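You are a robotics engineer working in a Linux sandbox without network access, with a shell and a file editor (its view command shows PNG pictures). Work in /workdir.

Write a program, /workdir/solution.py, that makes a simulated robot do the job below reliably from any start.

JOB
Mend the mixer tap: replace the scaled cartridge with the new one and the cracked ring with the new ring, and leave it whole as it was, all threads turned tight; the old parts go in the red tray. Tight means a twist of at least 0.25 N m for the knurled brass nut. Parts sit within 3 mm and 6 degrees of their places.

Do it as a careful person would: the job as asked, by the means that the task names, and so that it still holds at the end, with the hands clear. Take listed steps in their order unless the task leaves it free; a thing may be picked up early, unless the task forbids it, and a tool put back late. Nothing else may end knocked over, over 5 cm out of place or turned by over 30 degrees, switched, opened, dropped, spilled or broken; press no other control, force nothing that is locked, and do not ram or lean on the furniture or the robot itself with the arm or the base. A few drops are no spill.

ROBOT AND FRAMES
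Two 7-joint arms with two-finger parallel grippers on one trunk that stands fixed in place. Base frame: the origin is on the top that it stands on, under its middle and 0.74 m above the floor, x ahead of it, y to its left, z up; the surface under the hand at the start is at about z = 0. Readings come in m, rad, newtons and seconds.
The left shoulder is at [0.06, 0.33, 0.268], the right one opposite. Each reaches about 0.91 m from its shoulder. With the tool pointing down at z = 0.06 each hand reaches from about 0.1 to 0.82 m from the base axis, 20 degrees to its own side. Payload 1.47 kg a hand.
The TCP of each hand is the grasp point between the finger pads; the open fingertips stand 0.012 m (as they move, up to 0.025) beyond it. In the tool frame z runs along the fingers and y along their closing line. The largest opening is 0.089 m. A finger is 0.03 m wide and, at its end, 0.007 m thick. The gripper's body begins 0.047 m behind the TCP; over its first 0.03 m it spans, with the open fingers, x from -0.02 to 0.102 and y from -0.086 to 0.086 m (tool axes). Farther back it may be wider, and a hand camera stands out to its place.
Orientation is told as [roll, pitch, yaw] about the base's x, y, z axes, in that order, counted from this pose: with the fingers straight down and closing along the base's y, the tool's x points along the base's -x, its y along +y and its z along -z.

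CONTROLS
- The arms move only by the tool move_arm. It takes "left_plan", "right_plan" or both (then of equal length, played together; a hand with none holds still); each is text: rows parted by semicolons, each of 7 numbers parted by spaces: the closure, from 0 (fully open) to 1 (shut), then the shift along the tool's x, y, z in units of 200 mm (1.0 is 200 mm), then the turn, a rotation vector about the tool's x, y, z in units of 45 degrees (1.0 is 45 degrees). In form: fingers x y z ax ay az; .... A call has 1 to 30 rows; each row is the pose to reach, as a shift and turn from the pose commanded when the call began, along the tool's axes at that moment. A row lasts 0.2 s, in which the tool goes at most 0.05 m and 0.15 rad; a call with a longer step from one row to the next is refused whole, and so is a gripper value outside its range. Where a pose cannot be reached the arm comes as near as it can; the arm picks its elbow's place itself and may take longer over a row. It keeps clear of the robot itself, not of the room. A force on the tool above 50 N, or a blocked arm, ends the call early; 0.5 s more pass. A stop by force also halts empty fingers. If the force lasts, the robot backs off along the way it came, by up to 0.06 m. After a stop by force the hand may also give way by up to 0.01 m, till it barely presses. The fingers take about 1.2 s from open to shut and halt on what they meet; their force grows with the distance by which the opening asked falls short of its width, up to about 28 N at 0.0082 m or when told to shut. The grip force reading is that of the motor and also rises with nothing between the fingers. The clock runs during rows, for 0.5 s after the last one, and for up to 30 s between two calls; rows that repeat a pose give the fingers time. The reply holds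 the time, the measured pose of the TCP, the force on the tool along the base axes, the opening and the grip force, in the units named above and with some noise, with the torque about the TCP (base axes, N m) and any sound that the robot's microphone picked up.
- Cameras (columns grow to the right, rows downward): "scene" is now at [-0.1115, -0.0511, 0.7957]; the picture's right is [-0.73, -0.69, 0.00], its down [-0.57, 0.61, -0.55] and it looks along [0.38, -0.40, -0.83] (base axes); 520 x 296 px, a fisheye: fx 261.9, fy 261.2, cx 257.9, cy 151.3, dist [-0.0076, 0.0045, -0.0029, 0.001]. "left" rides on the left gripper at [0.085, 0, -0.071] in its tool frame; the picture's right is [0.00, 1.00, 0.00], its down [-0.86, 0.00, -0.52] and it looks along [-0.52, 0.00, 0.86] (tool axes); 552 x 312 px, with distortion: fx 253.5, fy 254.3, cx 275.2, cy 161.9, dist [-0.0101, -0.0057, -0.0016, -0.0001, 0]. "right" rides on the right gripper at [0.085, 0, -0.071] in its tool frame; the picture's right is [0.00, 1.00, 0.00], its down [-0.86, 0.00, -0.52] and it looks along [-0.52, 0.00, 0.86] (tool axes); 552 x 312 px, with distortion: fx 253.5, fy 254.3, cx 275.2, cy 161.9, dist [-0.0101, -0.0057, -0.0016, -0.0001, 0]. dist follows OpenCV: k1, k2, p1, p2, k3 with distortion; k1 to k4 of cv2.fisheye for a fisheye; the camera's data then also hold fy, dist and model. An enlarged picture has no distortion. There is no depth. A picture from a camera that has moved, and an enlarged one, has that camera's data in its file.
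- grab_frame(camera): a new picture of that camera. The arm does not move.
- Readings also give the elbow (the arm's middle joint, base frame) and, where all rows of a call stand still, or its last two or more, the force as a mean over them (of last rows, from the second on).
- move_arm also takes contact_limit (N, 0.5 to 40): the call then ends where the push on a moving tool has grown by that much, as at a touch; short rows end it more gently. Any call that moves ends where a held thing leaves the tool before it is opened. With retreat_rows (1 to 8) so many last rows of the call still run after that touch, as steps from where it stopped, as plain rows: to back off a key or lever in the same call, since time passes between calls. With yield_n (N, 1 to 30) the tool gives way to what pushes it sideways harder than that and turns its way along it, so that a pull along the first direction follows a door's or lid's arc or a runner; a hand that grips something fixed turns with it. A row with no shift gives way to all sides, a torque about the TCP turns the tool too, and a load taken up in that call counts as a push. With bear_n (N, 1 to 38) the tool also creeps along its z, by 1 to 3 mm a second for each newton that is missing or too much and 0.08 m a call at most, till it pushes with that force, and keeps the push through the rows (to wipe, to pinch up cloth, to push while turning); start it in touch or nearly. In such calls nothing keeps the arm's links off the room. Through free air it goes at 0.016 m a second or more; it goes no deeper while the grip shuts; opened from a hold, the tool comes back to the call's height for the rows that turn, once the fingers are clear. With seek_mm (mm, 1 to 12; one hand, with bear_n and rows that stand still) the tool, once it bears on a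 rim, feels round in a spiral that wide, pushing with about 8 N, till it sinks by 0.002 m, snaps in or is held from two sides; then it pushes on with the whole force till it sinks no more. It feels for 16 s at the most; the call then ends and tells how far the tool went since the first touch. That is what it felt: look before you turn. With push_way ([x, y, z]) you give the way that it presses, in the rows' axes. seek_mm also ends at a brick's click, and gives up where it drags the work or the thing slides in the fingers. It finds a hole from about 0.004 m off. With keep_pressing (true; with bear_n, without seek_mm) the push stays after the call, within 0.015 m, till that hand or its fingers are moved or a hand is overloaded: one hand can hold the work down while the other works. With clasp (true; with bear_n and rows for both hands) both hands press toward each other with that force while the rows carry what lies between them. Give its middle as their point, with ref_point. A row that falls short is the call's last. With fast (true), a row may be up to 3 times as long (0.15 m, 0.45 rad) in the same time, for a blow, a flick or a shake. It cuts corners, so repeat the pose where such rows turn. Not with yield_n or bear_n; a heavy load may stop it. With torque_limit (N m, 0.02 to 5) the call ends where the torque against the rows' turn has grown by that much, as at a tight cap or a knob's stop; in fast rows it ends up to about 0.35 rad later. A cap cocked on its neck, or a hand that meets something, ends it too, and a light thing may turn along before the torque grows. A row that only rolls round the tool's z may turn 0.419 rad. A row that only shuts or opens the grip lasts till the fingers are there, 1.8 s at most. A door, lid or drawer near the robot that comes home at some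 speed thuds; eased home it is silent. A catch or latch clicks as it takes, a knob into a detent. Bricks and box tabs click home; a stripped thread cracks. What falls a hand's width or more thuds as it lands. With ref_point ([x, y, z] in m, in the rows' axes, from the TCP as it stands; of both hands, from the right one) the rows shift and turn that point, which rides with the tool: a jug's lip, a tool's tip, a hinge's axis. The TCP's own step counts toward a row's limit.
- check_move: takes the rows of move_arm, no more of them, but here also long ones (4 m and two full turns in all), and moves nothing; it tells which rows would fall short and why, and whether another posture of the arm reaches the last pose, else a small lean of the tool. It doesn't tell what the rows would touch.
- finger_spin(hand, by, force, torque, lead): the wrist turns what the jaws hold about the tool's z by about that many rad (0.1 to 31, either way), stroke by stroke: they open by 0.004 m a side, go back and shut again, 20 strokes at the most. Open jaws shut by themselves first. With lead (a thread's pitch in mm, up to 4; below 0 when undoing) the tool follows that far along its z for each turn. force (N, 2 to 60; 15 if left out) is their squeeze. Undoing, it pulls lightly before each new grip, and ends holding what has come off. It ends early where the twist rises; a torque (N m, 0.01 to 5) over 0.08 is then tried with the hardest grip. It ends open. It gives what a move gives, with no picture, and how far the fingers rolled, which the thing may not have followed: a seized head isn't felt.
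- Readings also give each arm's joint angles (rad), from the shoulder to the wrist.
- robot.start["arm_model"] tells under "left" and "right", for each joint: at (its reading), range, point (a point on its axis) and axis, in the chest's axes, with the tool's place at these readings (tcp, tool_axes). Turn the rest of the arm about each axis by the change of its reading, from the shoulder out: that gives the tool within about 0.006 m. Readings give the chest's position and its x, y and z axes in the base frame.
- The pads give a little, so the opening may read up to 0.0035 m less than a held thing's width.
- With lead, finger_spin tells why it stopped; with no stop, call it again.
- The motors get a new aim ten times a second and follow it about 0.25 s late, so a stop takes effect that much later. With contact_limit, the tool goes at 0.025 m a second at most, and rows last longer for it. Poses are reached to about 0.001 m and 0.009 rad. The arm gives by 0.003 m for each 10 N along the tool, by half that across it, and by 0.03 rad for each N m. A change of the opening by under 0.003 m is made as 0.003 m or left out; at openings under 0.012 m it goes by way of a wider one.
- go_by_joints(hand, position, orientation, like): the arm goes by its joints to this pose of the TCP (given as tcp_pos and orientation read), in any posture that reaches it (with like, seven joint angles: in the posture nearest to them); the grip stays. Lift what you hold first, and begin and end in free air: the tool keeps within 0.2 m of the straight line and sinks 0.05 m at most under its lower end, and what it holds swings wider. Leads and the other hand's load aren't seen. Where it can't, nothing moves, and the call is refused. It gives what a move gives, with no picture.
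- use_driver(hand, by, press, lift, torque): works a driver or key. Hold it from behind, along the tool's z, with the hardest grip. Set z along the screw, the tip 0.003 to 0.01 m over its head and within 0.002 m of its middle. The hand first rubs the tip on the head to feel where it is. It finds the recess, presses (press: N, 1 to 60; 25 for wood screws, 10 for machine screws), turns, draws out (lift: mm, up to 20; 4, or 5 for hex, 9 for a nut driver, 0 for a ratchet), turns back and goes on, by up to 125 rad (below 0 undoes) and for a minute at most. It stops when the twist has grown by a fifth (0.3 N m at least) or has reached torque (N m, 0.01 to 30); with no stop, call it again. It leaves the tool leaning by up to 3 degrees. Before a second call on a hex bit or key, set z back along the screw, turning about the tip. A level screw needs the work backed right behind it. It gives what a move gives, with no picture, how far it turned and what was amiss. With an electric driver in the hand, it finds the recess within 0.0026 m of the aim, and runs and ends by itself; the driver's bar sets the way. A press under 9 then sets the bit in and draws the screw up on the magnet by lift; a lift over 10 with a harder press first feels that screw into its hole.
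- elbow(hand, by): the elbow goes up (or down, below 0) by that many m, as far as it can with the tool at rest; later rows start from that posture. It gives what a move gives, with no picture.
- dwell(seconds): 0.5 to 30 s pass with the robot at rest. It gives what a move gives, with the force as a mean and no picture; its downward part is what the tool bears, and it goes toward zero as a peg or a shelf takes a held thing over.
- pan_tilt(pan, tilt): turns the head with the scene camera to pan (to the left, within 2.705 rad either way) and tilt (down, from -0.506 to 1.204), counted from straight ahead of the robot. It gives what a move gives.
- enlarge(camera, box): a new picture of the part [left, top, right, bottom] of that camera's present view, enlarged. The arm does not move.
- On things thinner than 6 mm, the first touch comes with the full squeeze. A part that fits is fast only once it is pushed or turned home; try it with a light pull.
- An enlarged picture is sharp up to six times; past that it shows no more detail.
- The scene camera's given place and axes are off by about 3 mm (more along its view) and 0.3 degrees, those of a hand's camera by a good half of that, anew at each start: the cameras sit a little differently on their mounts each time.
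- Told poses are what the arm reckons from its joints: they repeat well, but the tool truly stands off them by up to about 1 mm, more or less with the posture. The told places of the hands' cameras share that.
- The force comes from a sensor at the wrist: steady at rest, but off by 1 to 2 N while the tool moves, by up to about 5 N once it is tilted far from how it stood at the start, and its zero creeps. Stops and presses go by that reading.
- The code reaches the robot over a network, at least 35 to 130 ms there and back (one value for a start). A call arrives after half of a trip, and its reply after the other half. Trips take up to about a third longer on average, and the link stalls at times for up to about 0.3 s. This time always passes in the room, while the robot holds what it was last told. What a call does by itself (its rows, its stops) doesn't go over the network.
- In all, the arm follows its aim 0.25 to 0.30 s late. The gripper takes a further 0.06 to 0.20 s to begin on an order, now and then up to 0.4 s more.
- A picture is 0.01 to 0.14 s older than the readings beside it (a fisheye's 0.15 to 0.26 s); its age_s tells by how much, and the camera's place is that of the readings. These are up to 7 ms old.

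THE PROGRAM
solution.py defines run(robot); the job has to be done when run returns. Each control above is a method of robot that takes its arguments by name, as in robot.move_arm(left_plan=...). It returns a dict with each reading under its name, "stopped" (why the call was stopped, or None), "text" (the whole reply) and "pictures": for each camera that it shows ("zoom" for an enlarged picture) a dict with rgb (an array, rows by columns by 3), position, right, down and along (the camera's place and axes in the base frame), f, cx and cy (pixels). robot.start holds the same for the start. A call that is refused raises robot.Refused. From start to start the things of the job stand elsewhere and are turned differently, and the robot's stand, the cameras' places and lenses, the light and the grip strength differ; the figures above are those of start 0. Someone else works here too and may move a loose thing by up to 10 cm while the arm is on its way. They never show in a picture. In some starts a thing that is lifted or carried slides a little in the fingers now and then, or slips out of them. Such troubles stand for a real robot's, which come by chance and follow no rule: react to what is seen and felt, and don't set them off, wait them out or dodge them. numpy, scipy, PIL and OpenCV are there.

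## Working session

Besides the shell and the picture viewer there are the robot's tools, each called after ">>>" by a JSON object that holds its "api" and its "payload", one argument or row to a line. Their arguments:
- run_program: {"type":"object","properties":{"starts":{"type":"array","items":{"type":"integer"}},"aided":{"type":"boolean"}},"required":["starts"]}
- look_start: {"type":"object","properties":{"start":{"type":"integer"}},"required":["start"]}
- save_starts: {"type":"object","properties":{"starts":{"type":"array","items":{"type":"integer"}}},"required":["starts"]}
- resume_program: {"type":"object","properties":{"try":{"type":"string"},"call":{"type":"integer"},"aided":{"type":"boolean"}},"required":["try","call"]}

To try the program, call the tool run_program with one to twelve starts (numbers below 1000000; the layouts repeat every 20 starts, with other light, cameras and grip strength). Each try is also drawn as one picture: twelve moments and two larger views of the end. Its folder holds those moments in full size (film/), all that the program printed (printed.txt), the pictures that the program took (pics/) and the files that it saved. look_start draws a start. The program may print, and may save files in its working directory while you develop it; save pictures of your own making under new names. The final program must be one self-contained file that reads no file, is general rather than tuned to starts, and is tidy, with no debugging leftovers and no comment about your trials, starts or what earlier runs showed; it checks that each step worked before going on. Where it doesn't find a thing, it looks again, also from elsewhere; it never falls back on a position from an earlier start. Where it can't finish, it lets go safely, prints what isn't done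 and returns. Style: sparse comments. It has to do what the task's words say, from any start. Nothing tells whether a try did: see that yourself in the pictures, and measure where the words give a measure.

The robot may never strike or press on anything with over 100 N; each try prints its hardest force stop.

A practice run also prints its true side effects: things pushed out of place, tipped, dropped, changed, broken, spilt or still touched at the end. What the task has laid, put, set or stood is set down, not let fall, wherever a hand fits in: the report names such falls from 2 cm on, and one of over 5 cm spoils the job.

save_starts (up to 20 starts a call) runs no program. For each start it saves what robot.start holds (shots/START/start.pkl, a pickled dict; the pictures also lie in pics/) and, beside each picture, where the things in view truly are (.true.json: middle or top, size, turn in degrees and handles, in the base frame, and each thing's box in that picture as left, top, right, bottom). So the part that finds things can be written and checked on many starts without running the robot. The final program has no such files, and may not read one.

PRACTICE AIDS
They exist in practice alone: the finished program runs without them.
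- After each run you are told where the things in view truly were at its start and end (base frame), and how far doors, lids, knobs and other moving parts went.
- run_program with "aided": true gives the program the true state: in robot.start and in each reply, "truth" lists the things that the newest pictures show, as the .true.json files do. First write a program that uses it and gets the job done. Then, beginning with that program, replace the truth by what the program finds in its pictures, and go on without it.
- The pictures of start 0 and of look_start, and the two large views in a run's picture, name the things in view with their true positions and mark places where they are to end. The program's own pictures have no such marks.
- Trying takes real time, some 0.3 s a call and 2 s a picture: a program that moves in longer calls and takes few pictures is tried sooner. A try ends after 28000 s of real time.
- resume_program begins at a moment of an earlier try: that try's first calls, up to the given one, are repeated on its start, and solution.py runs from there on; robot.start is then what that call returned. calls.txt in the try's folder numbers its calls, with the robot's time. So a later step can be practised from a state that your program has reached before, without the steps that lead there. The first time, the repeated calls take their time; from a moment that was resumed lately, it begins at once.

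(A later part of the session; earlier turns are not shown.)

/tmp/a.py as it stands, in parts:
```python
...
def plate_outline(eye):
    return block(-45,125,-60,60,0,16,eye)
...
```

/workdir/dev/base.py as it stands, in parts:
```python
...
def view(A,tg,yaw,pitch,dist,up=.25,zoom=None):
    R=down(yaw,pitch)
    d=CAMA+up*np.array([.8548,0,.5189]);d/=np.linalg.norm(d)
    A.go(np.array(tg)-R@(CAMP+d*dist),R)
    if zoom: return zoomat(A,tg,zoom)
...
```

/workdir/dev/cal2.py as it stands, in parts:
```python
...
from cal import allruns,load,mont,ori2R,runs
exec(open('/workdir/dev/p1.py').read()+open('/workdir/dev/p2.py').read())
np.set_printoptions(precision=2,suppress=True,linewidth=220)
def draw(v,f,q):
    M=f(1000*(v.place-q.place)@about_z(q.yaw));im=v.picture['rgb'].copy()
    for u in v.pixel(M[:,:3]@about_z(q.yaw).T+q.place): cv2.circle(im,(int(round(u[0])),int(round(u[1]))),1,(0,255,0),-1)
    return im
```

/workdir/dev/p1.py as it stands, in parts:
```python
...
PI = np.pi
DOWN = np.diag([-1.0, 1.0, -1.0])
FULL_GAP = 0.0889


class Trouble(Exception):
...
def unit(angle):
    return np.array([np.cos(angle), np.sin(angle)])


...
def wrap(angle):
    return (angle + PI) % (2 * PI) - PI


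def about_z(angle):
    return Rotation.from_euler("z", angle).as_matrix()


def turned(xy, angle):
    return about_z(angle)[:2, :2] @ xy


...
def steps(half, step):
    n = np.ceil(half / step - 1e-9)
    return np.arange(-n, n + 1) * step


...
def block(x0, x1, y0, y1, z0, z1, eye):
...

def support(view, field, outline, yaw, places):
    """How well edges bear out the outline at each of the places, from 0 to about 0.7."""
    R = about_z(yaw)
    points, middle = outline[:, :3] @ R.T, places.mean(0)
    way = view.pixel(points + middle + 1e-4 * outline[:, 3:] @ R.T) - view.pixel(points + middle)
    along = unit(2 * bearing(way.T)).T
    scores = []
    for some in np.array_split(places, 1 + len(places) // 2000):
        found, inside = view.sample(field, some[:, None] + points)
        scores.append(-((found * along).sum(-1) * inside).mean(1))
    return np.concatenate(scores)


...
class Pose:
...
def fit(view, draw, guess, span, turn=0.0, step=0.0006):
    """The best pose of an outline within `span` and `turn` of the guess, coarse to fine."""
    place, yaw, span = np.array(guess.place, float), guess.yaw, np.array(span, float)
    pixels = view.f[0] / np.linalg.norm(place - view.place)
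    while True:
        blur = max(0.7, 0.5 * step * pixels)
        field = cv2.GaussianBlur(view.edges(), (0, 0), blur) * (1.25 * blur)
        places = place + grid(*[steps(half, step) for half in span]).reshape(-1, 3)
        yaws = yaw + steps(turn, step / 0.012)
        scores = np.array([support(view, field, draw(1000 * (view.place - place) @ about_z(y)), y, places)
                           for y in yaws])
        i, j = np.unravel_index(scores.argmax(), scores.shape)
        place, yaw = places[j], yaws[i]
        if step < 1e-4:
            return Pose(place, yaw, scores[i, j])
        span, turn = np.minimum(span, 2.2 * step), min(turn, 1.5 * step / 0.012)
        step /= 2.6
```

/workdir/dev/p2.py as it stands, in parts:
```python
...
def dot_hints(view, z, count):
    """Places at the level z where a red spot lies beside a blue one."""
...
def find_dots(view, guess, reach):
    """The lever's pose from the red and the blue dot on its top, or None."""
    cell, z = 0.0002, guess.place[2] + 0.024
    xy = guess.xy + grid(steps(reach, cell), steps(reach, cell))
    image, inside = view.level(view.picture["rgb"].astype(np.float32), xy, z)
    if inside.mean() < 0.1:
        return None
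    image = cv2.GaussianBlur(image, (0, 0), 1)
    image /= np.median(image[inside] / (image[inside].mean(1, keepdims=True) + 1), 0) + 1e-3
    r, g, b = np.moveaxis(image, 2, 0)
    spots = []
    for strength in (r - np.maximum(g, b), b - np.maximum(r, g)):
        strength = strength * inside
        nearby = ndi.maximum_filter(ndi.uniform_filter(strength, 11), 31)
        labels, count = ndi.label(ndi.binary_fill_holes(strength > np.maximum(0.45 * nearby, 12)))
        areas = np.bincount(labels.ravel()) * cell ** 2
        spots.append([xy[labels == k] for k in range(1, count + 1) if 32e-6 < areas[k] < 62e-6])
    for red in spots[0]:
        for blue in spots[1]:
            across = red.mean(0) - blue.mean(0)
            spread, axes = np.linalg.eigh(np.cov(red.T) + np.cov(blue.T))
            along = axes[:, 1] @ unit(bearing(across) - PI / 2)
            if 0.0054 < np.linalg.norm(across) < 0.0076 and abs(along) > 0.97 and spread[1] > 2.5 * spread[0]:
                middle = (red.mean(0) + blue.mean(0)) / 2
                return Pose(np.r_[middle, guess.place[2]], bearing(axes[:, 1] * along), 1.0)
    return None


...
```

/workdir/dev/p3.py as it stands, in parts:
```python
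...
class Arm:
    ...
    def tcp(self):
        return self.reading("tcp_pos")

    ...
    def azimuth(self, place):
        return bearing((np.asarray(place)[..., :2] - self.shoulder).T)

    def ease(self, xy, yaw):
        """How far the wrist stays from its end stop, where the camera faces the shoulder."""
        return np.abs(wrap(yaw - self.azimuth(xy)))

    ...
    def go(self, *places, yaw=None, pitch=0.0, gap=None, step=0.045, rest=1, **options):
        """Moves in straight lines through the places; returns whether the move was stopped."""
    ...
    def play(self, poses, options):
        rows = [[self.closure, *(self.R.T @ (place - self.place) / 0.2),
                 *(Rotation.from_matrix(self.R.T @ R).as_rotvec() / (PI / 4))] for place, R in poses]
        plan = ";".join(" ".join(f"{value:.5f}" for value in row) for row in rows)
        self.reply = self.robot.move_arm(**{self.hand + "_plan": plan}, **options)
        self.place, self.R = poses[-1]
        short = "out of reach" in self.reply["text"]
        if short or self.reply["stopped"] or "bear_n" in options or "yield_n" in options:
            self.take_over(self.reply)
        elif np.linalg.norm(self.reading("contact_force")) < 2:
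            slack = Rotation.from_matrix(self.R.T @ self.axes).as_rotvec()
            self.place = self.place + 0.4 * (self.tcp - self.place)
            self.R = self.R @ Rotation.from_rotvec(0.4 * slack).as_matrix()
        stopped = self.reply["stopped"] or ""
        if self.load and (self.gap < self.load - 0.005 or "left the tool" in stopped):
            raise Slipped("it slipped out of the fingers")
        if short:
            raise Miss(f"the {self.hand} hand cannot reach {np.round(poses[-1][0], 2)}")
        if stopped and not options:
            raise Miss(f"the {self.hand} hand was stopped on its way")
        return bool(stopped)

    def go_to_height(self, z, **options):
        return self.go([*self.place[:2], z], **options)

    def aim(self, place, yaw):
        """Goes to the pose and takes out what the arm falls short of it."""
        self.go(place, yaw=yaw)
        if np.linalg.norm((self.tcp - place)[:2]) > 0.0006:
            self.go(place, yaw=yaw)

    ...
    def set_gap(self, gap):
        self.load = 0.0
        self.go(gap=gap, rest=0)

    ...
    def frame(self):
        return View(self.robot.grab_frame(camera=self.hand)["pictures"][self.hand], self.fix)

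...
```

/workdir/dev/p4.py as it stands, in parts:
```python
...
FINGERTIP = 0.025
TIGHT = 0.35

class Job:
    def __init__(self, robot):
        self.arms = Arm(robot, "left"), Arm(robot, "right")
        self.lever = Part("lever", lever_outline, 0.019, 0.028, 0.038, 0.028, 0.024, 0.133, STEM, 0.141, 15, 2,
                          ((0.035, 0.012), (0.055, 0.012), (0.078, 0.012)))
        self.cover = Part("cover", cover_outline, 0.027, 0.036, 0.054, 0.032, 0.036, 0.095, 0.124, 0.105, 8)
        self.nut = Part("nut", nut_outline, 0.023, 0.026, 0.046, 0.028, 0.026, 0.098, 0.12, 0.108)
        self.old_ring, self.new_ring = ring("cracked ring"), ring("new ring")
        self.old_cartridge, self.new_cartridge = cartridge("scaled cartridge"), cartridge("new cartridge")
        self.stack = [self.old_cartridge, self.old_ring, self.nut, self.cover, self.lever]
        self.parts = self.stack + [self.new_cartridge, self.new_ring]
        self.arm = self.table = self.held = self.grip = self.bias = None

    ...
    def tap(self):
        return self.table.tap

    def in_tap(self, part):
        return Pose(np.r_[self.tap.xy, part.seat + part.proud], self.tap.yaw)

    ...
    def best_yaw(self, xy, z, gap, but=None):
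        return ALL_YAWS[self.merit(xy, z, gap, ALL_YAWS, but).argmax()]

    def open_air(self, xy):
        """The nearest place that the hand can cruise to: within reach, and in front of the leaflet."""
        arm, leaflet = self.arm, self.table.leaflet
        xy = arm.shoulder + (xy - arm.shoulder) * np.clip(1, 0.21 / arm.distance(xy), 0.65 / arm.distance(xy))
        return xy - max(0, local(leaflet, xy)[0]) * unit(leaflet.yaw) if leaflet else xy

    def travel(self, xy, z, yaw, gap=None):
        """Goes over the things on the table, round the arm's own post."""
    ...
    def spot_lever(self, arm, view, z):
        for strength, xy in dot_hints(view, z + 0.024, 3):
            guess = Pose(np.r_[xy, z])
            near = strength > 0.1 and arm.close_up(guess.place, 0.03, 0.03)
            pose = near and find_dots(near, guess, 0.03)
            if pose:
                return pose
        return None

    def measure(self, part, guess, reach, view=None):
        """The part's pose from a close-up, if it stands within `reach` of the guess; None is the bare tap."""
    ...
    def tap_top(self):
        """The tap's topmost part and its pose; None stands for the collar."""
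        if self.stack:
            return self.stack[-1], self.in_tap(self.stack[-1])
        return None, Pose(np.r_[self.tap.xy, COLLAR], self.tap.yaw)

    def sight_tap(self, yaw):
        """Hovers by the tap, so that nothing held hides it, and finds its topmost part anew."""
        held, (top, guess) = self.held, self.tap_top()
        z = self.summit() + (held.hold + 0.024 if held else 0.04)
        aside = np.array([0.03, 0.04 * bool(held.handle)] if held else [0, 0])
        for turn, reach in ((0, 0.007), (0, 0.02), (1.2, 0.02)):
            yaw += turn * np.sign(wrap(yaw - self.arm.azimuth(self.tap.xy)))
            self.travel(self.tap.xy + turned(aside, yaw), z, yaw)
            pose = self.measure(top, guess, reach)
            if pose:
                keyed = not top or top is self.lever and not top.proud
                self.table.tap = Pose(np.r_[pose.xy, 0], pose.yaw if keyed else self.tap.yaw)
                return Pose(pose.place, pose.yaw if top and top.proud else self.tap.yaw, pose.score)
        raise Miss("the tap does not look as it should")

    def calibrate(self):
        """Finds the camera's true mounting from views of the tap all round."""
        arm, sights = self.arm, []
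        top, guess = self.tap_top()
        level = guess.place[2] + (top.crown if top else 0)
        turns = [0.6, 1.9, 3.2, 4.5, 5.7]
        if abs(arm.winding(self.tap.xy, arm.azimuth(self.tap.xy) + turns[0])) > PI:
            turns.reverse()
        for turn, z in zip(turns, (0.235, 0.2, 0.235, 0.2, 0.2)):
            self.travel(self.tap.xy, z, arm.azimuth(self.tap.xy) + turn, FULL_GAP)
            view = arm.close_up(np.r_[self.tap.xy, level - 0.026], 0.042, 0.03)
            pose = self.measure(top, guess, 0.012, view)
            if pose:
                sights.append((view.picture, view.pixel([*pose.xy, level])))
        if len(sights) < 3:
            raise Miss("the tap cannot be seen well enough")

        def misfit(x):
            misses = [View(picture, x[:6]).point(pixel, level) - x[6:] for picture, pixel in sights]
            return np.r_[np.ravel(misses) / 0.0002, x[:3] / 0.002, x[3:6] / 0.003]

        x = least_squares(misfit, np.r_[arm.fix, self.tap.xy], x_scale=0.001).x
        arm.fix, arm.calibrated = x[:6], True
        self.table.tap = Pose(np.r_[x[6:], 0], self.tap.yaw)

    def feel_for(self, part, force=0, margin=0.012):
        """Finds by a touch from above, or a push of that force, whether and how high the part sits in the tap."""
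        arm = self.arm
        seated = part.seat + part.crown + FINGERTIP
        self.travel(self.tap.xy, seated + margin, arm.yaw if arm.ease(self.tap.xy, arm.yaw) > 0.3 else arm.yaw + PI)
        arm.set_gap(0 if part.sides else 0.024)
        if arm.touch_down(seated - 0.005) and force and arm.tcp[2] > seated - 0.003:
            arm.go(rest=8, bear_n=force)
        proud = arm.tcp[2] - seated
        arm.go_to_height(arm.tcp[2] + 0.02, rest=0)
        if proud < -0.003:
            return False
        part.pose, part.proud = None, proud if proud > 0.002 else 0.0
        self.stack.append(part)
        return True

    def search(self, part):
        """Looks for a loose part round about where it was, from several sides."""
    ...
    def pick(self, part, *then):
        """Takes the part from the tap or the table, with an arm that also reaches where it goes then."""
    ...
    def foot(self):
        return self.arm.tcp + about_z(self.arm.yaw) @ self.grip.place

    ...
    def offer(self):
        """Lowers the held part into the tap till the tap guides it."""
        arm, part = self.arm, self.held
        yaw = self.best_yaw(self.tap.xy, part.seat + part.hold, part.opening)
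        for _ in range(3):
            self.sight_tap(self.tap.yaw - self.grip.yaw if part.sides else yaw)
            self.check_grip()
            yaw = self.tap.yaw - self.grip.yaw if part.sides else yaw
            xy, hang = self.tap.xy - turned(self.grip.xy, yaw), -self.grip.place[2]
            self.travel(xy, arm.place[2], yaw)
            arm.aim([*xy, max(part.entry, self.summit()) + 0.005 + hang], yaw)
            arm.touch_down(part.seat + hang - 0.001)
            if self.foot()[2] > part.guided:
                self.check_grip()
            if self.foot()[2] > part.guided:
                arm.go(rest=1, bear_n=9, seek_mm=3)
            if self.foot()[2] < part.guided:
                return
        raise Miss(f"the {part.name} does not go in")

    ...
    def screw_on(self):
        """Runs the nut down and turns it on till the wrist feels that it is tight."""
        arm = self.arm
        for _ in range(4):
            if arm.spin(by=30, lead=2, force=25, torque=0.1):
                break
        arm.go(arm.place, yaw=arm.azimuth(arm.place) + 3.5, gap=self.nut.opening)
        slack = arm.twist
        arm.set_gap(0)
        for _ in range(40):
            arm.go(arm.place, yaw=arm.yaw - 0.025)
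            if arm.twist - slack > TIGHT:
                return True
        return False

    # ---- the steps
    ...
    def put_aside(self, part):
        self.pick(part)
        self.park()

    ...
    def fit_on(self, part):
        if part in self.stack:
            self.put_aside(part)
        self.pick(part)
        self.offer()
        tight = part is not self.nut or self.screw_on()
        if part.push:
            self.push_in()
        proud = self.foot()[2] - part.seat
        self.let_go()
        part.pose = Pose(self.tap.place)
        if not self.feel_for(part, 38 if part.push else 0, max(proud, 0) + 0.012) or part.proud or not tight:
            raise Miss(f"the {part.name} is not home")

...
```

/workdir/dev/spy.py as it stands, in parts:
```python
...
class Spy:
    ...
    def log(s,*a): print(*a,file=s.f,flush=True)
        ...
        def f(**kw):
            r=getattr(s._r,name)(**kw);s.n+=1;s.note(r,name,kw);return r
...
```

View /workdir/pics/m.png

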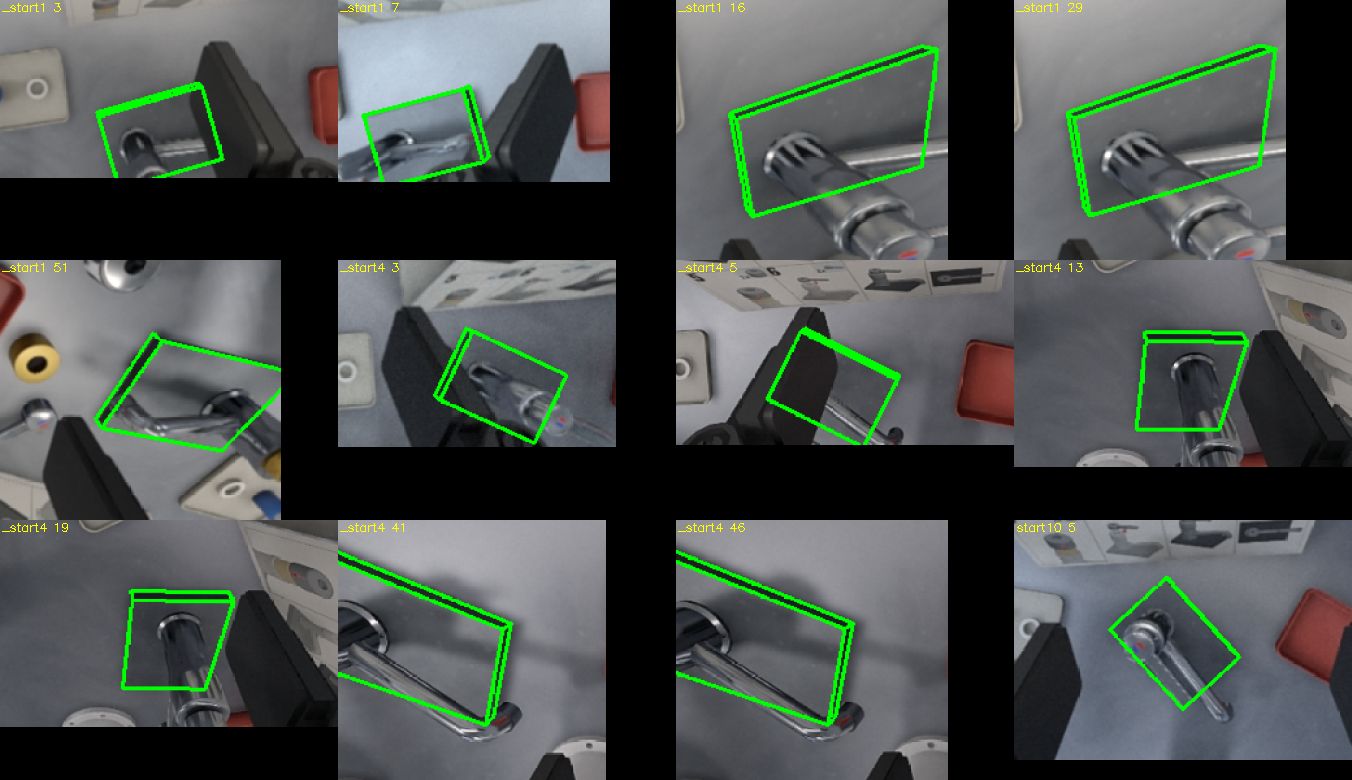

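```bash
cd /workdir && cp dev/p4.py dev/p4_v2.py && python3 - <<'E'
import re
def sub(f,a,b,n=1):
    s=open(f).read();assert s.count(a)>=1,(f,a);open(f,'w').write(s.replace(a,b) if n==0 else s.replace(a,b,n))
# p1
sub('dev/p1.py','''def support(view''','''def plate_outline(eye):
    return block(-45, 125, -60, 60, 0, 16, eye)


def support(view''')
sub('dev/p1.py','''    pixels = view.f[0] / np.linalg.norm(place - view.place)
    while True:''','''    pixels = view.f[0] / np.linalg.norm(place - view.place)
    lever = max(0.012, 0.6 * np.abs(draw(1000 * (view.place - place))[:, :2]).max())
    while True:''')
sub('dev/p1.py','''        yaws = yaw + steps(turn, step / 0.012)
        scores = np.array([support(view, field, draw(1000 * (view.place - place) @ about_z(y)), y, places)
                           for y in yaws])''','''        yaws, every = yaw + steps(turn, step / lever), max(1, int(step / 0.0008))
        scores = np.array([support(view, field, draw(1000 * (view.place - place) @ about_z(y))[::every], y, places)
                           for y in yaws])''')
sub('dev/p1.py','min(turn, 1.5 * step / 0.012)','min(turn, 1.5 * step / lever)')
sub('dev/p2.py','''cell, z = 0.0002, guess.place[2] + 0.024''','''cell, z = 0.0002, guess.place[2] + DOTS''')
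sub('dev/p1.py','FULL_GAP = 0.0889\n','FULL_GAP = 0.0889\nDOTS = 0.024\n')
# p3
sub('dev/p3.py','''        if self.load and (self.gap < self.load - 0.005 or "left the tool" in stopped):''','''        parted = "left the tool" in stopped
        if self.load and (parted or self.gap < self.load - 0.005):''')
sub('dev/p3.py','''        if stopped and not options:''','''        if stopped and not options and not parted:''')
sub('dev/p3.py','''    def aim(self''','''    def rise(self, by):
        z = self.tcp[2] + by
        if self.go_to_height(z, rest=0):
            self.go_to_height(z, rest=0)

    def aim(self''')
# p4
sub('dev/p4.py','0.038, 0.028, 0.024, 0.133','0.038, 0.028, 0.0215, 0.133')
sub('dev/p4.py','dot_hints(view, z + 0.024, 3)','dot_hints(view, z + DOTS, 3)')
sub('dev/p4.py','level = guess.place[2] + (top.crown if top else 0)','level = guess.place[2] + (DOTS if top is self.lever else top.crown if top else 0)')
sub('dev/p4.py','''        for turn, reach in ((0, 0.007), (0, 0.02), (1.2, 0.02)):
            yaw += turn * np.sign(wrap(yaw - self.arm.azimuth(self.tap.xy)))
            self.travel(self.tap.xy + turned(aside, yaw), z, yaw)
            pose = self.measure(top, guess, reach)
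''','''        for turn, reach in ((0, 0.007), (0, 0.02), (1.2, 0.01)):
            yaw += turn * np.sign(wrap(yaw - self.arm.azimuth(self.tap.xy)))
            if turn:
                self.sight_plate(yaw, 0.11)
            self.travel(self.tap.xy + turned(aside, yaw), z, yaw, None if held else FULL_GAP)
            top, guess = self.tap_top()
            pose = self.measure(top, guess, reach)
''')
sub('dev/p4.py','''        held, (top, guess) = self.held, self.tap_top()
''','''        held = self.held
''')
sub('dev/p4.py','''    def sight_tap(self, yaw):''','''    def sight_plate(self, yaw, reach):
        """Finds the tap by its base plate; it may have been turned or pushed."""
        middle = self.tap.xy + 0.04 * unit(self.tap.yaw)
        self.travel(self.open_air(middle + 0.03 * unit(yaw)), 0.25, yaw, None if self.held else FULL_GAP)
        pose = fit(self.arm.frame(), plate_outline, self.tap, (reach, reach, 0), 0.5, step=0.003)
        if pose.score > 0.16:
            self.table.tap = pose

    def sight_tap(self, yaw):''')
sub('dev/p4.py','''            arm.go(rest=8, bear_n=force)
        proud = arm.tcp[2] - seated
        arm.go_to_height(arm.tcp[2] + 0.02, rest=0)
''','''            arm.go(rest=8, bear_n=force, yield_n=5)
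        proud = arm.tcp[2] - seated
        arm.rise(0.02)
''')
sub('dev/p4.py','''        self.travel(self.tap.xy, seated + margin, arm.yaw if arm.ease(self.tap.xy, arm.yaw) > 0.3 else arm.yaw + PI)
''','''        near = np.linalg.norm(arm.place[:2] - self.tap.xy) < 0.02
        self.travel(self.tap.xy, seated + margin, arm.yaw if near else self.best_yaw(self.tap.xy, seated, 0))
''')
sub('dev/p4.py','''            if self.foot()[2] > part.guided:
                arm.go(rest=1, bear_n=9, seek_mm=3)
            if self.foot()[2] < part.guided:
                return
''','''            stuck = np.inf
            while part.guided < self.foot()[2] < stuck - 0.002:
                stuck = self.foot()[2]
                arm.go(rest=1, bear_n=9, seek_mm=3)
            if self.foot()[2] <= part.guided:
                self.table.tap = Pose(np.r_[self.foot()[:2], 0], self.tap.yaw)
                return
''')
sub('dev/p4.py','''        arm.go(arm.place, yaw=arm.azimuth(arm.place) + 3.5, gap=self.nut.opening)
        slack = arm.twist
        arm.set_gap(0)
        for _ in range(40):
            arm.go(arm.place, yaw=arm.yaw - 0.025)
            if arm.twist - slack > TIGHT:
                return True
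        return False
''','''        yaw = arm.azimuth(arm.place) + 3.5
        arm.go(arm.place, yaw=yaw, gap=nut.opening, rest=2)
        pose = self.measure(nut, self.in_tap(nut), 0.007)
        if not pose:
            return False
        self.table.tap = Pose(pose.place * [1, 1, 0], self.tap.yaw)
        arm.aim(pose.place + [0, 0, nut.hold], yaw)
        slack, twists = arm.twist, []
        arm.set_gap(0)
        while len(twists) < 40 and sum(twist > 0.3 for twist in twists) < 5 and max(twists, default=0) < TIGHT:
            arm.go(arm.place, yaw=arm.yaw - 0.025)
            twists.append(arm.twist - slack)
        return max(twists) > 0.3
''')
sub('dev/p4.py','''        """Runs the nut down and turns it on till the wrist feels that it is tight."""
        arm = self.arm
''','''        """Runs the nut down and turns it on till the wrist feels that it is tight."""
        arm, nut = self.arm, self.nut
''')
sub('dev/p4.py','TIGHT = 0.35','TIGHT = 0.38')
sub('dev/p4.py','''            self.put_aside(part)
        self.pick(part)
        self.offer()
''','''            self.put_aside(part)
        if part.sides:
            self.sight_plate(self.arm.yaw, 0.006)
        self.pick(part)
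        self.offer()
''')
E
cat > dev/mk <<'E'
#!/bin/bash
cd /workdir; cat dev/p1.py dev/p2.py dev/p3.py dev/p4.py "$@" dev/spy.py > solution.py; python3 -c "import ast;ast.parse(open('/workdir/solution.py').read())"
E
chmod +x dev/mk; dev/mk; grep -n "sight_plate" -B3 -A3 dev/p4.py | head -60
```

```text
175-            return self.stack[-1], self.in_tap(self.stack[-1])
176-        return None, Pose(np.r_[self.tap.xy, COLLAR], self.tap.yaw)
177-
178:    def sight_plate(self, yaw, reach):
179-        """Finds the tap by its base plate; it may have been turned or pushed."""
180-        middle = self.tap.xy + 0.04 * unit(self.tap.yaw)
181-        self.travel(self.open_air(middle + 0.03 * unit(yaw)), 0.25, yaw, None if self.held else FULL_GAP)
--
191-        for turn, reach in ((0, 0.007), (0, 0.02), (1.2, 0.01)):
192-            yaw += turn * np.sign(wrap(yaw - self.arm.azimuth(self.tap.xy)))
193-            if turn:
194:                self.sight_plate(yaw, 0.11)
195-            self.travel(self.tap.xy + turned(aside, yaw), z, yaw, None if held else FULL_GAP)
196-            top, guess = self.tap_top()
197-            pose = self.measure(top, guess, reach)
--
514-        if part in self.stack:
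515-            self.put_aside(part)
516-        if part.sides:
517:            self.sight_plate(self.arm.yaw, 0.006)
518-        self.pick(part)
519-        self.offer()
520-        tight = part is not self.nut or self.screw_on()
```

```bash
cd /workdir && python3 - <<'E'
def sub(f,a,b,n=1):
    s=open(f).read();assert s.count(a)>=1,(f,a);open(f,'w').write(s.replace(a,b) if n==0 else s.replace(a,b,n))
sub('dev/p4.py','def sight_plate(self, yaw, reach):','def sight_plate(self, reach):')
sub('dev/p4.py','''        middle = self.tap.xy + 0.04 * unit(self.tap.yaw)
''','''        middle = self.tap.xy + 0.04 * unit(self.tap.yaw)
        yaw = self.best_yaw(middle, 0.25, FULL_GAP)
''')
sub('dev/p4.py','self.sight_plate(yaw, 0.11)','self.sight_plate(0.11)')
sub('dev/p4.py','self.sight_plate(self.arm.yaw, 0.006)','self.sight_plate(0.006)')
E
dev/mk
```

```text
(no output)
```

>>> {"api": "run_program", "payload": {
  "starts": [20,21,22,23,24,25,26,27,28,29,30,31],
  "aided": true
}}

```text
start 20: the program ran to its end; ended at 687 s after 343 calls; force stops 0; side effects: none; picture: runs/017_start20/film.png
truly, at the start (base frame, m): mixer tap body middle [0.233, -0.371, 0.054], turned -100.0 degrees; new cartridge middle [0.262, -0.045, 0.037], turned -109.0 degrees; new ring middle [0.241, -0.112, 0.008], turned -109.0 degrees; chrome cover middle [0.244, -0.31, 0.113], turned -100.0 degrees; chrome lever middle [0.237, -0.345, 0.147], turned -100.0 degrees; scrap tray top [0.298, -0.698, 0.004], turned -53.0 degrees; leaflet middle [0.468, -0.294, 0.133], turned -86.0 degrees; parts tray middle [0.252, -0.079, 0.006], turned -109.0 degrees
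truly, at the end (base frame, m): mixer tap body middle [0.229, -0.369, 0.054], turned -98.0 degrees; new cartridge middle [0.236, -0.308, 0.111], turned -98.0 degrees; new ring middle [0.237, -0.308, 0.116], turned -156.0 degrees; chrome cover middle [0.238, -0.308, 0.113], turned -116.0 degrees; chrome lever middle [0.233, -0.343, 0.147], turned -98.0 degrees; scaled cartridge middle [0.268, -0.659, 0.037], turned -164.0 degrees; cracked ring middle [0.298, -0.701, 0.008], turned -130.0 degrees; scrap tray top [0.298, -0.698, 0.004], turned -53.0 degrees; leaflet middle [0.468, -0.294, 0.133], turned -86.0 degrees; red tray middle [0.298, -0.698, 0.013], turned -53.0 degrees
188 Miss the new cartridge is not home
finished
real 1062 sim 687.2 calls 343

start 21: the program ran to its end; ended at 610 s after 319 calls; force stops 0; side effects: none; picture: runs/017_start21/film.png
truly, at the start (base frame, m): mixer tap body middle [0.219, 0.054, 0.054], turned -74.0 degrees; new cartridge middle [0.279, 0.34, 0.037], turned -82.0 degrees; new ring middle [0.291, 0.271, 0.008], turned -82.0 degrees; chrome cover middle [0.202, 0.114, 0.113], turned -74.0 degrees; chrome lever middle [0.212, 0.08, 0.147], turned -74.0 degrees; scrap tray top [0.266, -0.251, 0.004], turned -85.0 degrees; leaflet middle [0.514, 0.026, 0.133], turned -82.0 degrees; parts tray middle [0.286, 0.306, 0.006], turned -82.0 degrees; red tray middle [0.266, -0.251, 0.013], turned -85.0 degrees
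truly, at the end (base frame, m): mixer tap body middle [0.217, 0.059, 0.054], turned -74.0 degrees; new cartridge middle [0.199, 0.118, 0.111], turned -74.0 degrees; chrome cover middle [0.2, 0.119, 0.113], turned -74.0 degrees; chrome lever middle [0.209, 0.085, 0.147], turned -75.0 degrees; scaled cartridge middle [0.262, -0.211, 0.037], turned -90.0 degrees; cracked ring middle [0.263, -0.258, 0.008], turned -89.0 degrees; scrap tray top [0.266, -0.251, 0.004], turned -85.0 degrees; red towel middle [0.399, 0.69, 0.023], its own corners [[0.438, 0.72, 0.006], [0.444, 0.807, 0.015], [0.411, 0.677, 0.056], [0.321, 0.573, 0.001]], 20% lying open
finished
real 940 sim 610.3 calls 319

start 22: the program ran to its end; ended at 633 s after 309 calls; force stops 0; side effects: none; picture: runs/017_start22/film.png
truly, at the start (base frame, m): mixer tap body middle [0.405, 0.065, 0.054], turned -126.0 degrees; new cartridge middle [0.407, 0.344, 0.037], turned -88.0 degrees; new ring middle [0.411, 0.274, 0.008], turned -88.0 degrees; chrome cover middle [0.441, 0.115, 0.113], turned -126.0 degrees; chrome lever middle [0.42, 0.087, 0.147], turned -126.0 degrees; scrap tray top [0.344, -0.27, 0.004], turned -76.0 degrees; parts tray middle [0.41, 0.309, 0.006], turned -88.0 degrees; leaflet middle [0.632, -0.025, 0.133], turned -89.0 degrees; red tray middle [0.344, -0.27, 0.013], turned -76.0 degrees
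truly, at the end (base frame, m): mixer tap body middle [0.403, 0.067, 0.054], turned -125.0 degrees; new cartridge middle [0.437, 0.118, 0.111], turned -125.0 degrees; chrome cover middle [0.439, 0.117, 0.113], turned -141.0 degrees; chrome lever middle [0.418, 0.089, 0.147], turned -126.0 degrees; scaled cartridge middle [0.333, -0.226, 0.037], turned -149.0 degrees; cracked ring middle [0.349, -0.276, 0.008], turned -65.0 degrees; scrap tray top [0.344, -0.27, 0.004], turned -76.0 degrees
finished
real 966 sim 632.6 calls 309

start 23: the program ran to its end; ended at 607 s after 289 calls; force stops 0; side effects: none; picture: runs/017_start23/film.png
truly, at the start (base frame, m): mixer tap body middle [0.238, -0.255, 0.054], turned -133.0 degrees; new cartridge middle [0.335, 0.054, 0.037], turned -82.0 degrees; new ring middle [0.347, -0.015, 0.008], turned -82.0 degrees; chrome cover middle [0.28, -0.21, 0.113], turned -133.0 degrees; chrome lever middle [0.256, -0.235, 0.147], turned -133.0 degrees; leaflet middle [0.536, -0.15, 0.133], turned -89.0 degrees; parts tray middle [0.342, 0.02, 0.006], turned -82.0 degrees; red tray middle [0.256, -0.561, 0.013], turned -97.0 degrees
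truly, at the end (base frame, m): mixer tap body middle [0.237, -0.256, 0.054], turned -132.0 degrees; new cartridge middle [0.277, -0.209, 0.111], turned -132.0 degrees; new ring middle [0.279, -0.21, 0.116], turned -98.0 degrees; chrome cover middle [0.278, -0.21, 0.113], turned -132.0 degrees; chrome lever middle [0.255, -0.236, 0.147], turned -132.0 degrees; scaled cartridge middle [0.263, -0.517, 0.037], turned 150.0 degrees; cracked ring middle [0.256, -0.569, 0.008], turned 108.0 degrees; scrap tray top [0.256, -0.561, 0.004], turned -97.0 degrees; red tray middle [0.256, -0.561, 0.013], turned -97.0 degrees; red towel middle [0.399, 0.39, 0.023], its own corners [[0.438, 0.42, 0.006], [0.444, 0.507, 0.015], [0.411, 0.377, 0.056], [0.321, 0.273, 0.001]], 20% lying open
finished
real 921 sim 606.9 calls 289

start 24: the program ran to its end; ended at 566 s after 286 calls; force stops 0; side effects: none; picture: runs/017_start24/film.png
truly, at the start (base frame, m): mixer tap body middle [0.23, -0.192, 0.054], turned -116.0 degrees; new cartridge middle [0.261, 0.148, 0.037], turned -86.0 degrees; new ring middle [0.268, 0.078, 0.008], turned -86.0 degrees; chrome cover middle [0.257, -0.137, 0.113], turned -116.0 degrees; chrome lever middle [0.242, -0.168, 0.147], turned -116.0 degrees; leaflet middle [0.473, -0.22, 0.133], turned -85.0 degrees; red tray middle [0.247, -0.453, 0.013], turned -101.0 degrees; parts tray middle [0.265, 0.113, 0.006], turned -86.0 degrees
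truly, at the end (base frame, m): mixer tap body middle [0.23, -0.192, 0.054], turned -116.0 degrees; new cartridge middle [0.256, -0.136, 0.111], turned -116.0 degrees; new ring middle [0.258, -0.137, 0.116], turned -100.0 degrees; chrome cover middle [0.257, -0.137, 0.113], turned -42.0 degrees; chrome lever middle [0.242, -0.168, 0.147], turned -116.0 degrees; scaled cartridge middle [0.252, -0.408, 0.037], turned 180.0 degrees; cracked ring middle [0.243, -0.46, 0.008], turned 97.0 degrees; scrap tray top [0.247, -0.453, 0.004], turned -101.0 degrees; red towel middle [0.349, 0.49, 0.023], its own corners [[0.388, 0.52, 0.006], [0.394, 0.607, 0.015], [0.361, 0.477, 0.056], [0.271, 0.373, 0.001]], 20% lying open; red tray middle [0.247, -0.453, 0.013], turned -101.0 degrees
finished
real 882 sim 566.1 calls 286

start 25: the program ran to its end; ended at 590 s after 303 calls; force stops 0; side effects: none; picture: runs/017_start25/film.png
truly, at the start (base frame, m): mixer tap body middle [0.26, 0.007, 0.054], turned -74.0 degrees; new cartridge middle [0.387, 0.334, 0.037], turned -67.0 degrees; new ring middle [0.416, 0.27, 0.008], turned -67.0 degrees; chrome cover middle [0.243, 0.067, 0.113], turned -74.0 degrees; chrome lever middle [0.253, 0.033, 0.147], turned -74.0 degrees; scrap tray top [0.363, -0.3, 0.004], turned -99.0 degrees; parts tray middle [0.402, 0.303, 0.006], turned -67.0 degrees; leaflet middle [0.572, -0.102, 0.133], turned -86.0 degrees; red tray middle [0.363, -0.3, 0.013], turned -99.0 degrees
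truly, at the end (base frame, m): mixer tap body middle [0.258, 0.008, 0.054], turned -73.0 degrees; new cartridge middle [0.238, 0.067, 0.111], turned -74.0 degrees; chrome cover middle [0.24, 0.067, 0.113], turned -88.0 degrees; chrome lever middle [0.251, 0.034, 0.147], turned -72.0 degrees; scaled cartridge middle [0.352, -0.337, 0.037], turned -135.0 degrees; cracked ring middle [0.364, -0.295, 0.008], turned -59.0 degrees; scrap tray top [0.363, -0.3, 0.004], turned -99.0 degrees
finished
real 895 sim 589.7 calls 303

start 26: the program ran to its end; ended at 613 s after 290 calls; force stops 0; side effects: none; picture: runs/017_start26/film.png
truly, at the start (base frame, m): mixer tap body middle [0.255, -0.184, 0.054], turned -94.0 degrees; new cartridge middle [0.244, 0.088, 0.037], turned -97.0 degrees; new ring middle [0.237, 0.018, 0.008], turned -97.0 degrees; chrome cover middle [0.26, -0.122, 0.113], turned -94.0 degrees; chrome lever middle [0.257, -0.157, 0.147], turned -94.0 degrees; scrap tray top [0.271, -0.569, 0.004], turned -95.0 degrees; leaflet middle [0.459, -0.196, 0.133], turned -87.0 degrees; red tray middle [0.271, -0.569, 0.013], turned -95.0 degrees; parts tray middle [0.241, 0.053, 0.006], turned -97.0 degrees
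truly, at the end (base frame, m): mixer tap body middle [0.253, -0.186, 0.054], turned -92.0 degrees; new cartridge middle [0.254, -0.124, 0.111], turned -93.0 degrees; new ring middle [0.256, -0.124, 0.116], turned -113.0 degrees; chrome cover middle [0.255, -0.124, 0.113], turned 85.0 degrees; chrome lever middle [0.254, -0.159, 0.147], turned -93.0 degrees; scaled cartridge middle [0.276, -0.525, 0.037], turned -180.0 degrees; cracked ring middle [0.273, -0.577, 0.008], turned -123.0 degrees; scrap tray top [0.271, -0.569, 0.004], turned -95.0 degrees; red towel middle [0.349, 0.44, 0.023], its own corners [[0.388, 0.47, 0.006], [0.394, 0.557, 0.015], [0.361, 0.427, 0.056], [0.271, 0.323, 0.001]], 20% lying open; red tray middle [0.271, -0.569, 0.013], turned -95.0 degrees
finished
real 1002 sim 613.0 calls 290

start 27: the program ran to its end; ended at 611 s after 291 calls; force stops 0; side effects: none; picture: runs/017_start27/film.png
truly, at the start (base frame, m): mixer tap body middle [0.3, -0.299, 0.054], turned -100.0 degrees; new cartridge middle [0.346, 0.019, 0.037], turned -99.0 degrees; new ring middle [0.337, -0.051, 0.008], turned -99.0 degrees; chrome cover middle [0.311, -0.238, 0.113], turned -100.0 degrees; chrome lever middle [0.305, -0.272, 0.147], turned -100.0 degrees; scrap tray top [0.401, -0.558, 0.004], turned -107.0 degrees; red tray middle [0.401, -0.558, 0.013], turned -107.0 degrees; leaflet middle [0.56, -0.166, 0.133], turned -99.0 degrees; parts tray middle [0.342, -0.016, 0.006], turned -99.0 degrees
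truly, at the end (base frame, m): mixer tap body middle [0.295, -0.297, 0.054], turned -96.0 degrees; new cartridge middle [0.299, -0.235, 0.111], turned -96.0 degrees; new ring middle [0.301, -0.235, 0.116], turned -126.0 degrees; chrome cover middle [0.301, -0.236, 0.113], turned -156.0 degrees; chrome lever middle [0.299, -0.271, 0.147], turned -93.0 degrees; scaled cartridge middle [0.413, -0.518, 0.037], turned -149.0 degrees; cracked ring middle [0.399, -0.56, 0.008], turned 142.0 degrees; scrap tray top [0.401, -0.558, 0.004], turned -107.0 degrees; red tray middle [0.401, -0.558, 0.013], turned -107.0 degrees; red towel middle [0.448, 0.391, 0.023], its own corners [[0.488, 0.42, 0.006], [0.494, 0.508, 0.015], [0.461, 0.377, 0.056], [0.371, 0.273, 0.001]], 20% lying open
finished
real 970 sim 610.9 calls 291

start 28: the program ran to its end; ended at 615 s after 312 calls; force stops 0; side effects: none; picture: runs/017_start28/film.png
truly, at the start (base frame, m): mixer tap body middle [0.386, 0.046, 0.054], turned -56.0 degrees; new cartridge middle [0.424, 0.314, 0.037], turned -72.0 degrees; new ring middle [0.446, 0.248, 0.008], turned -72.0 degrees; chrome cover middle [0.351, 0.097, 0.113], turned -56.0 degrees; chrome lever middle [0.371, 0.068, 0.147], turned -56.0 degrees; scrap tray top [0.445, -0.238, 0.004], turned -97.0 degrees; red tray middle [0.445, -0.238, 0.013], turned -97.0 degrees; leaflet middle [0.641, -0.03, 0.133], turned -92.0 degrees; parts tray middle [0.436, 0.281, 0.006], turned -72.0 degrees
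truly, at the end (base frame, m): mixer tap body middle [0.382, 0.047, 0.054], turned -56.0 degrees; new cartridge middle [0.346, 0.098, 0.111], turned -56.0 degrees; chrome cover middle [0.347, 0.099, 0.113], turned -26.0 degrees; chrome lever middle [0.367, 0.07, 0.147], turned -56.0 degrees; scaled cartridge middle [0.437, -0.285, 0.037], turned -105.0 degrees; cracked ring middle [0.448, -0.235, 0.008], turned 139.0 degrees; scrap tray top [0.445, -0.238, 0.004], turned -97.0 degrees
finished
real 957 sim 614.9 calls 312

start 29: the program ran to its end; ended at 607 s after 308 calls; force stops 0; side effects: none; picture: runs/017_start29/film.png
truly, at the start (base frame, m): mixer tap body middle [0.266, 0.007, 0.054], turned -142.0 degrees; new cartridge middle [0.344, 0.312, 0.037], turned -101.0 degrees; new ring middle [0.333, 0.243, 0.008], turned -101.0 degrees; chrome cover middle [0.315, 0.046, 0.113], turned -142.0 degrees; chrome lever middle [0.287, 0.024, 0.147], turned -142.0 degrees; scrap tray top [0.381, -0.269, 0.004], turned -90.0 degrees; red tray middle [0.381, -0.269, 0.013], turned -90.0 degrees; leaflet middle [0.567, 0.07, 0.133], turned -86.0 degrees; parts tray middle [0.339, 0.277, 0.006], turned -101.0 degrees
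truly, at the end (base frame, m): mixer tap body middle [0.264, 0.008, 0.054], turned -141.0 degrees; new cartridge middle [0.311, 0.048, 0.111], turned -141.0 degrees; chrome cover middle [0.313, 0.047, 0.113], turned -111.0 degrees; chrome lever middle [0.286, 0.024, 0.147], turned -140.0 degrees; scaled cartridge middle [0.379, -0.307, 0.037], turned 165.0 degrees; cracked ring middle [0.384, -0.263, 0.008], turned -126.0 degrees; scrap tray top [0.381, -0.269, 0.004], turned -90.0 degrees; red towel middle [0.448, 0.641, 0.023], its own corners [[0.488, 0.67, 0.006], [0.494, 0.758, 0.015], [0.461, 0.627, 0.056], [0.37, 0.523, 0.001]], 20% lying open
finished
real 929 sim 606.5 calls 308

start 30: the program ran to its end; ended at 598 s after 293 calls; force stops 0; side effects: none; picture: runs/017_start30/film.png
truly, at the start (base frame, m): mixer tap body middle [0.32, -0.323, 0.054], turned -138.0 degrees; new cartridge middle [0.371, -0.01, 0.037], turned -100.0 degrees; new ring middle [0.361, -0.079, 0.008], turned -100.0 degrees; chrome cover middle [0.366, -0.281, 0.113], turned -138.0 degrees; chrome lever middle [0.34, -0.305, 0.147], turned -138.0 degrees; scrap tray top [0.336, -0.563, 0.004], turned -120.0 degrees; parts tray middle [0.367, -0.044, 0.006], turned -100.0 degrees; red tray middle [0.336, -0.563, 0.013], turned -120.0 degrees; leaflet middle [0.565, -0.298, 0.133], turned -87.0 degrees
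truly, at the end (base frame, m): mixer tap body middle [0.317, -0.323, 0.054], turned -137.0 degrees; new cartridge middle [0.361, -0.28, 0.111], turned -137.0 degrees; new ring middle [0.363, -0.282, 0.116], turned -132.0 degrees; chrome cover middle [0.362, -0.281, 0.113], turned -122.0 degrees; chrome lever middle [0.337, -0.305, 0.147], turned -137.0 degrees; scaled cartridge middle [0.357, -0.526, 0.037], turned -180.0 degrees; cracked ring middle [0.334, -0.567, 0.008], turned 87.0 degrees; scrap tray top [0.336, -0.563, 0.004], turned -120.0 degrees; red tray middle [0.336, -0.563, 0.013], turned -120.0 degrees
finished
real 963 sim 598.4 calls 293

start 31: the program ran to its end; ended at 614 s after 305 calls; force stops 0; side effects: none; picture: runs/017_start31/film.png
truly, at the start (base frame, m): mixer tap body middle [0.242, -0.254, 0.054], turned -128.0 degrees; new cartridge middle [0.277, 0.018, 0.037], turned -71.0 degrees; new ring middle [0.302, -0.048, 0.008], turned -71.0 degrees; chrome cover middle [0.28, -0.205, 0.113], turned -128.0 degrees; chrome lever middle [0.259, -0.233, 0.147], turned -128.0 degrees; scrap tray top [0.247, -0.576, 0.004], turned -96.0 degrees; leaflet middle [0.529, -0.169, 0.133], turned -89.0 degrees; parts tray middle [0.29, -0.015, 0.006], turned -71.0 degrees; red tray middle [0.247, -0.576, 0.013], turned -96.0 degrees
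truly, at the end (base frame, m): mixer tap body middle [0.24, -0.256, 0.054], turned -127.0 degrees; new cartridge middle [0.276, -0.206, 0.111], turned -127.0 degrees; new ring middle [0.278, -0.207, 0.116], turned -87.0 degrees; chrome cover middle [0.277, -0.207, 0.113], turned 175.0 degrees; chrome lever middle [0.256, -0.235, 0.147], turned -127.0 degrees; scaled cartridge middle [0.254, -0.533, 0.037], turned 150.0 degrees; cracked ring middle [0.247, -0.584, 0.008], turned 115.0 degrees; scrap tray top [0.247, -0.576, 0.004], turned -96.0 degrees; red tray middle [0.247, -0.576, 0.013], turned -96.0 degrees; red towel middle [0.398, 0.391, 0.023], its own corners [[0.438, 0.42, 0.006], [0.444, 0.508, 0.015], [0.411, 0.377, 0.056], [0.321, 0.273, 0.001]], 20% lying open
finished
real 1007 sim 614.2 calls 305
```

```bash
cd /workdir && cat > dev/drift.py <<'E'
import sys,re,glob,ast
import numpy as np
for r in sorted(glob.glob('/workdir/runs/%s_*'%sys.argv[1])):
    L=open(r+'/log.txt').read().split('\n');out=[];last='';tw=[];seeks=0;snd=[]
    for l in L:
        if l[:1].isdigit() and ' pic ' not in l:
            last=l.split()[0]+' '+l.split()[2].replace('fit_on','').replace('put_aside','pa')+(' seek' if 'seek_mm' in l else ' bear' if 'bear_n' in l else ' spin' if 'finger_spin' in l else '')
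            seeks+='seek_mm' in l
            if 'screw_on' in l and 'finger_spin' not in l: tw.append(re.search(r'M \[.*?, .*?, (.*?)\]',l).group(1))
            if 'heard' in l: snd.append(l.split()[2].split(':')[1].split('/')[0][:5]+('!' if 'feel_for' in l else '')+':'+l.split('heard:')[1].split()[0])
        if 'TRUTH mixer' in l: out.append(last+' '+''.join(l.split()[4:8]))
    print(r[-7:],'seeks',seeks,'tw',' '.join(tw),'|',' '.join(snd));print('     ',' | '.join(out))
E
python3 dev/drift.py 017; dev/lg 017_start20 176 192 170 | grep -v " fit "
```

```text
start20 seeks 4 tw 0.0 0.0 0.18 0.65 | lever:pop cover:pop cover!:snap lever!:snap
      80 pa/pick/pull_off:cover [0.231,-0.371,0.054]-99.0 | 219 /offer:new_cartridge seek [0.229,-0.37,0.054]-98.0
start21 seeks 0 tw 0.01 0.01 0.01 -0.03 0.05 0.14 0.26 0.44 | lever:pop cover:pop cover!:snap lever!:snap
      90 pa/pick/pull_off:lever [0.218,0.057,0.054]-74.0 | 170 discard/pick/pull_off:scaled_cartridge [0.217,0.059,0.054]-74.0
start22 seeks 1 tw 0.05 0.05 0.08 0.56 | lever:pop cover:pop cover!:snap lever!:snap
      95 pa/pick:nut/unscrew spin [0.403,0.066,0.054]-125.0
start23 seeks 1 tw -0.01 -0.01 0.0 0.2 0.23 0.38 | lever:pop cover:pop cover:snap lever!:snap
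      
start24 seeks 0 tw 0.02 0.01 0.01 0.24 0.19 0.22 0.21 0.39 | lever:pop cover:pop cover!:snap lever!:snap
      
start25 seeks 0 tw 0.01 0.0 0.05 0.36 0.4 | lever:pop cover:pop cover!:snap lever!:snap
      61 pa/pick/pull_off:lever [0.259,0.009,0.054]-74.0
start26 seeks 2 tw 0.01 0.0 -0.01 0.38 | lever:pop cover:pop cover:snap lever!:snap
      250 /offer:cover seek [0.253,-0.186,0.054]-92.0
start27 seeks 1 tw 0.01 0.01 0.0 0.2 0.26 0.32 0.44 | lever:pop cover:pop cover!:snap lever!:snap
      62 pa/pick/pull_off:lever [0.298,-0.3,0.054]-99.0 | 280 /offer:lever seek [0.295,-0.297,0.054]-96.0
start28 seeks 0 tw 0.0 0.0 -0.09 0.14 0.17 0.1 0.35 0.55 | lever:pop cover:pop cover!:snap lever!:snap
      60 pa/pick/pull_off:lever [0.384,0.047,0.054]-56.0 | 243 /offer:nut [0.382,0.047,0.054]-56.0
start29 seeks 0 tw -0.02 -0.03 -0.02 0.14 0.53 | lever:pop cover:pop cover!:snap lever!:snap
      241 /offer:nut [0.264,0.007,0.054]-141.0
start30 seeks 2 tw -0.01 -0.01 -0.01 0.2 0.26 0.25 0.47 | lever:pop cover:pop cover!:snap lever!:snap
      60 pa/pick/pull_off:lever [0.318,-0.323,0.054]-137.0
start31 seeks 2 tw 0.01 0.0 0.0 -0.01 0.35 0.34 0.3 0.29 0.25 0.41 | lever:pop cover:pop cover!:snap lever!:snap
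      64 pa/pick/pull_off:lever [0.241,-0.256,0.054]-128.0
176 333.1 offer:new_cartridge r [.2414,-.3095,.1836] y2.974 F [-.2,.6,.3] M [-.09,-.05,.0] g .0088 28
177 334.9 offer:new_cartridge r {'cl': 4} [.2414,-.3092,.1669] y2.974 F [-.1,.7,1.1] M [-.07,-.01,-.01] g .0088 28 CONTACT6
 TRUTH new cartridge [.24,-.309,.129] -100.0 0 [.096,.162]
178 338.2 push_in:new_cartridge r {'bear_n': 30} [.2436,-.3094,.157] y2.972 F [-10.3,.2,29.1] M [-.16,.42,.01] g .0088 28
 TRUTH new cartridge [.241,-.309,.12] -100.0 4 [.086,.154]
179 340.2 push_in:new_cartridge r {'bear_n': 30} [.2436,-.3096,.1555] y3.03 F [-10.1,1.8,26.8] M [-.16,.21,-.06] g .0091 28
 TRUTH new cartridge [.241,-.309,.118] -99.0 4 [.084,.153]
180 342.3 push_in:new_cartridge r {'bear_n': 30} [.2438,-.3094,.1546] y2.929 F [-11.2,.2,29.4] M [-.25,.18,.14] g .0091 28
 TRUTH new cartridge [.241,-.309,.118] -100.0 3 [.084,.152]
181 344.6 push_in:new_cartridge r {'bear_n': 30} [.2436,-.3092,.1525] y3.077 F [-11.7,-1.7,29.6] M [-.2,.3,-.12] g .0091 29
 TRUTH new cartridge [.241,-.309,.116] -96.0 3 [.082,.15]
182 346.8 push_in:new_cartridge r {'bear_n': 30} [.2439,-.3095,.1498] y2.871 F [-13.1,-2.9,30.6] M [-.21,.23,.2] g .0096 28
 TRUTH new cartridge [.24,-.309,.114] -102.0 3 [.08,.148]
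183 348.5 new_cartridge/let_go r [.2437,-.3096,.1497] y2.875 F [.5,.8,.7] M [-.11,.06,.0] g .0312 0
184 349.8 feel_for:new_cartridge/travel r [.2387,-.3089,.168] y2.866 F [.1,.6,.7] M [-.09,.0,.0] g .0312 0
185 351.4 feel_for:new_cartridge r [.2387,-.3088,.1679] y2.869 F [.3,1.2,.3] M [-.1,-.05,.13] g .0096 28
186 352.6 feel_for:new_cartridge r {'cl': 4} [.2388,-.3088,.1678] y2.869 F [.3,.7,.7] M [-.11,-.04,.16] g .0096 28 CONTACT2
187 355.0 feel_for:new_cartridge r {'bear_n': 38,'yield_n': 5} [.2407,-.3097,.1537] y2.862 F [-7.5,-1.3,34.7] M [-.21,.03,.13] g .0091 28
 TRUTH new cartridge [.24,-.309,.112] -103.0 3 [.078,.145]
188 355.9 feel_for:new_cartridge r [.2377,-.309,.1538] y2.866 F [6.1,1.3,.6] M [-.07,-.36,.16] g .0091 28
 TRUTH new cartridge [.238,-.309,.112] -104.0 1 [.079,.145]
 RAISE Miss the new cartridge is not home new_cartridge
189 357.8 new_cartridge/sight_plate/travel r [.267,-.3356,.2309] y2.619 F [.2,.4,.7] M [-.05,.01,.0] g .0888 0
 TRUTH new cartridge [.238,-.309,.112] -104.0 0 [.079,.145]
191 360.3 pick/recover/feel_for:new_cartridge/travel r [.2377,-.3082,.2176] y2.88 F [.3,.5,.9] M [-.06,.03,.01] g .0888 0
192 362.4 pick/recover/feel_for:new_cartridge r [.2377,-.3082,.2185] y2.88 F [.2,.3,.5] M [-.05,.01,.0] g .0 22
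```

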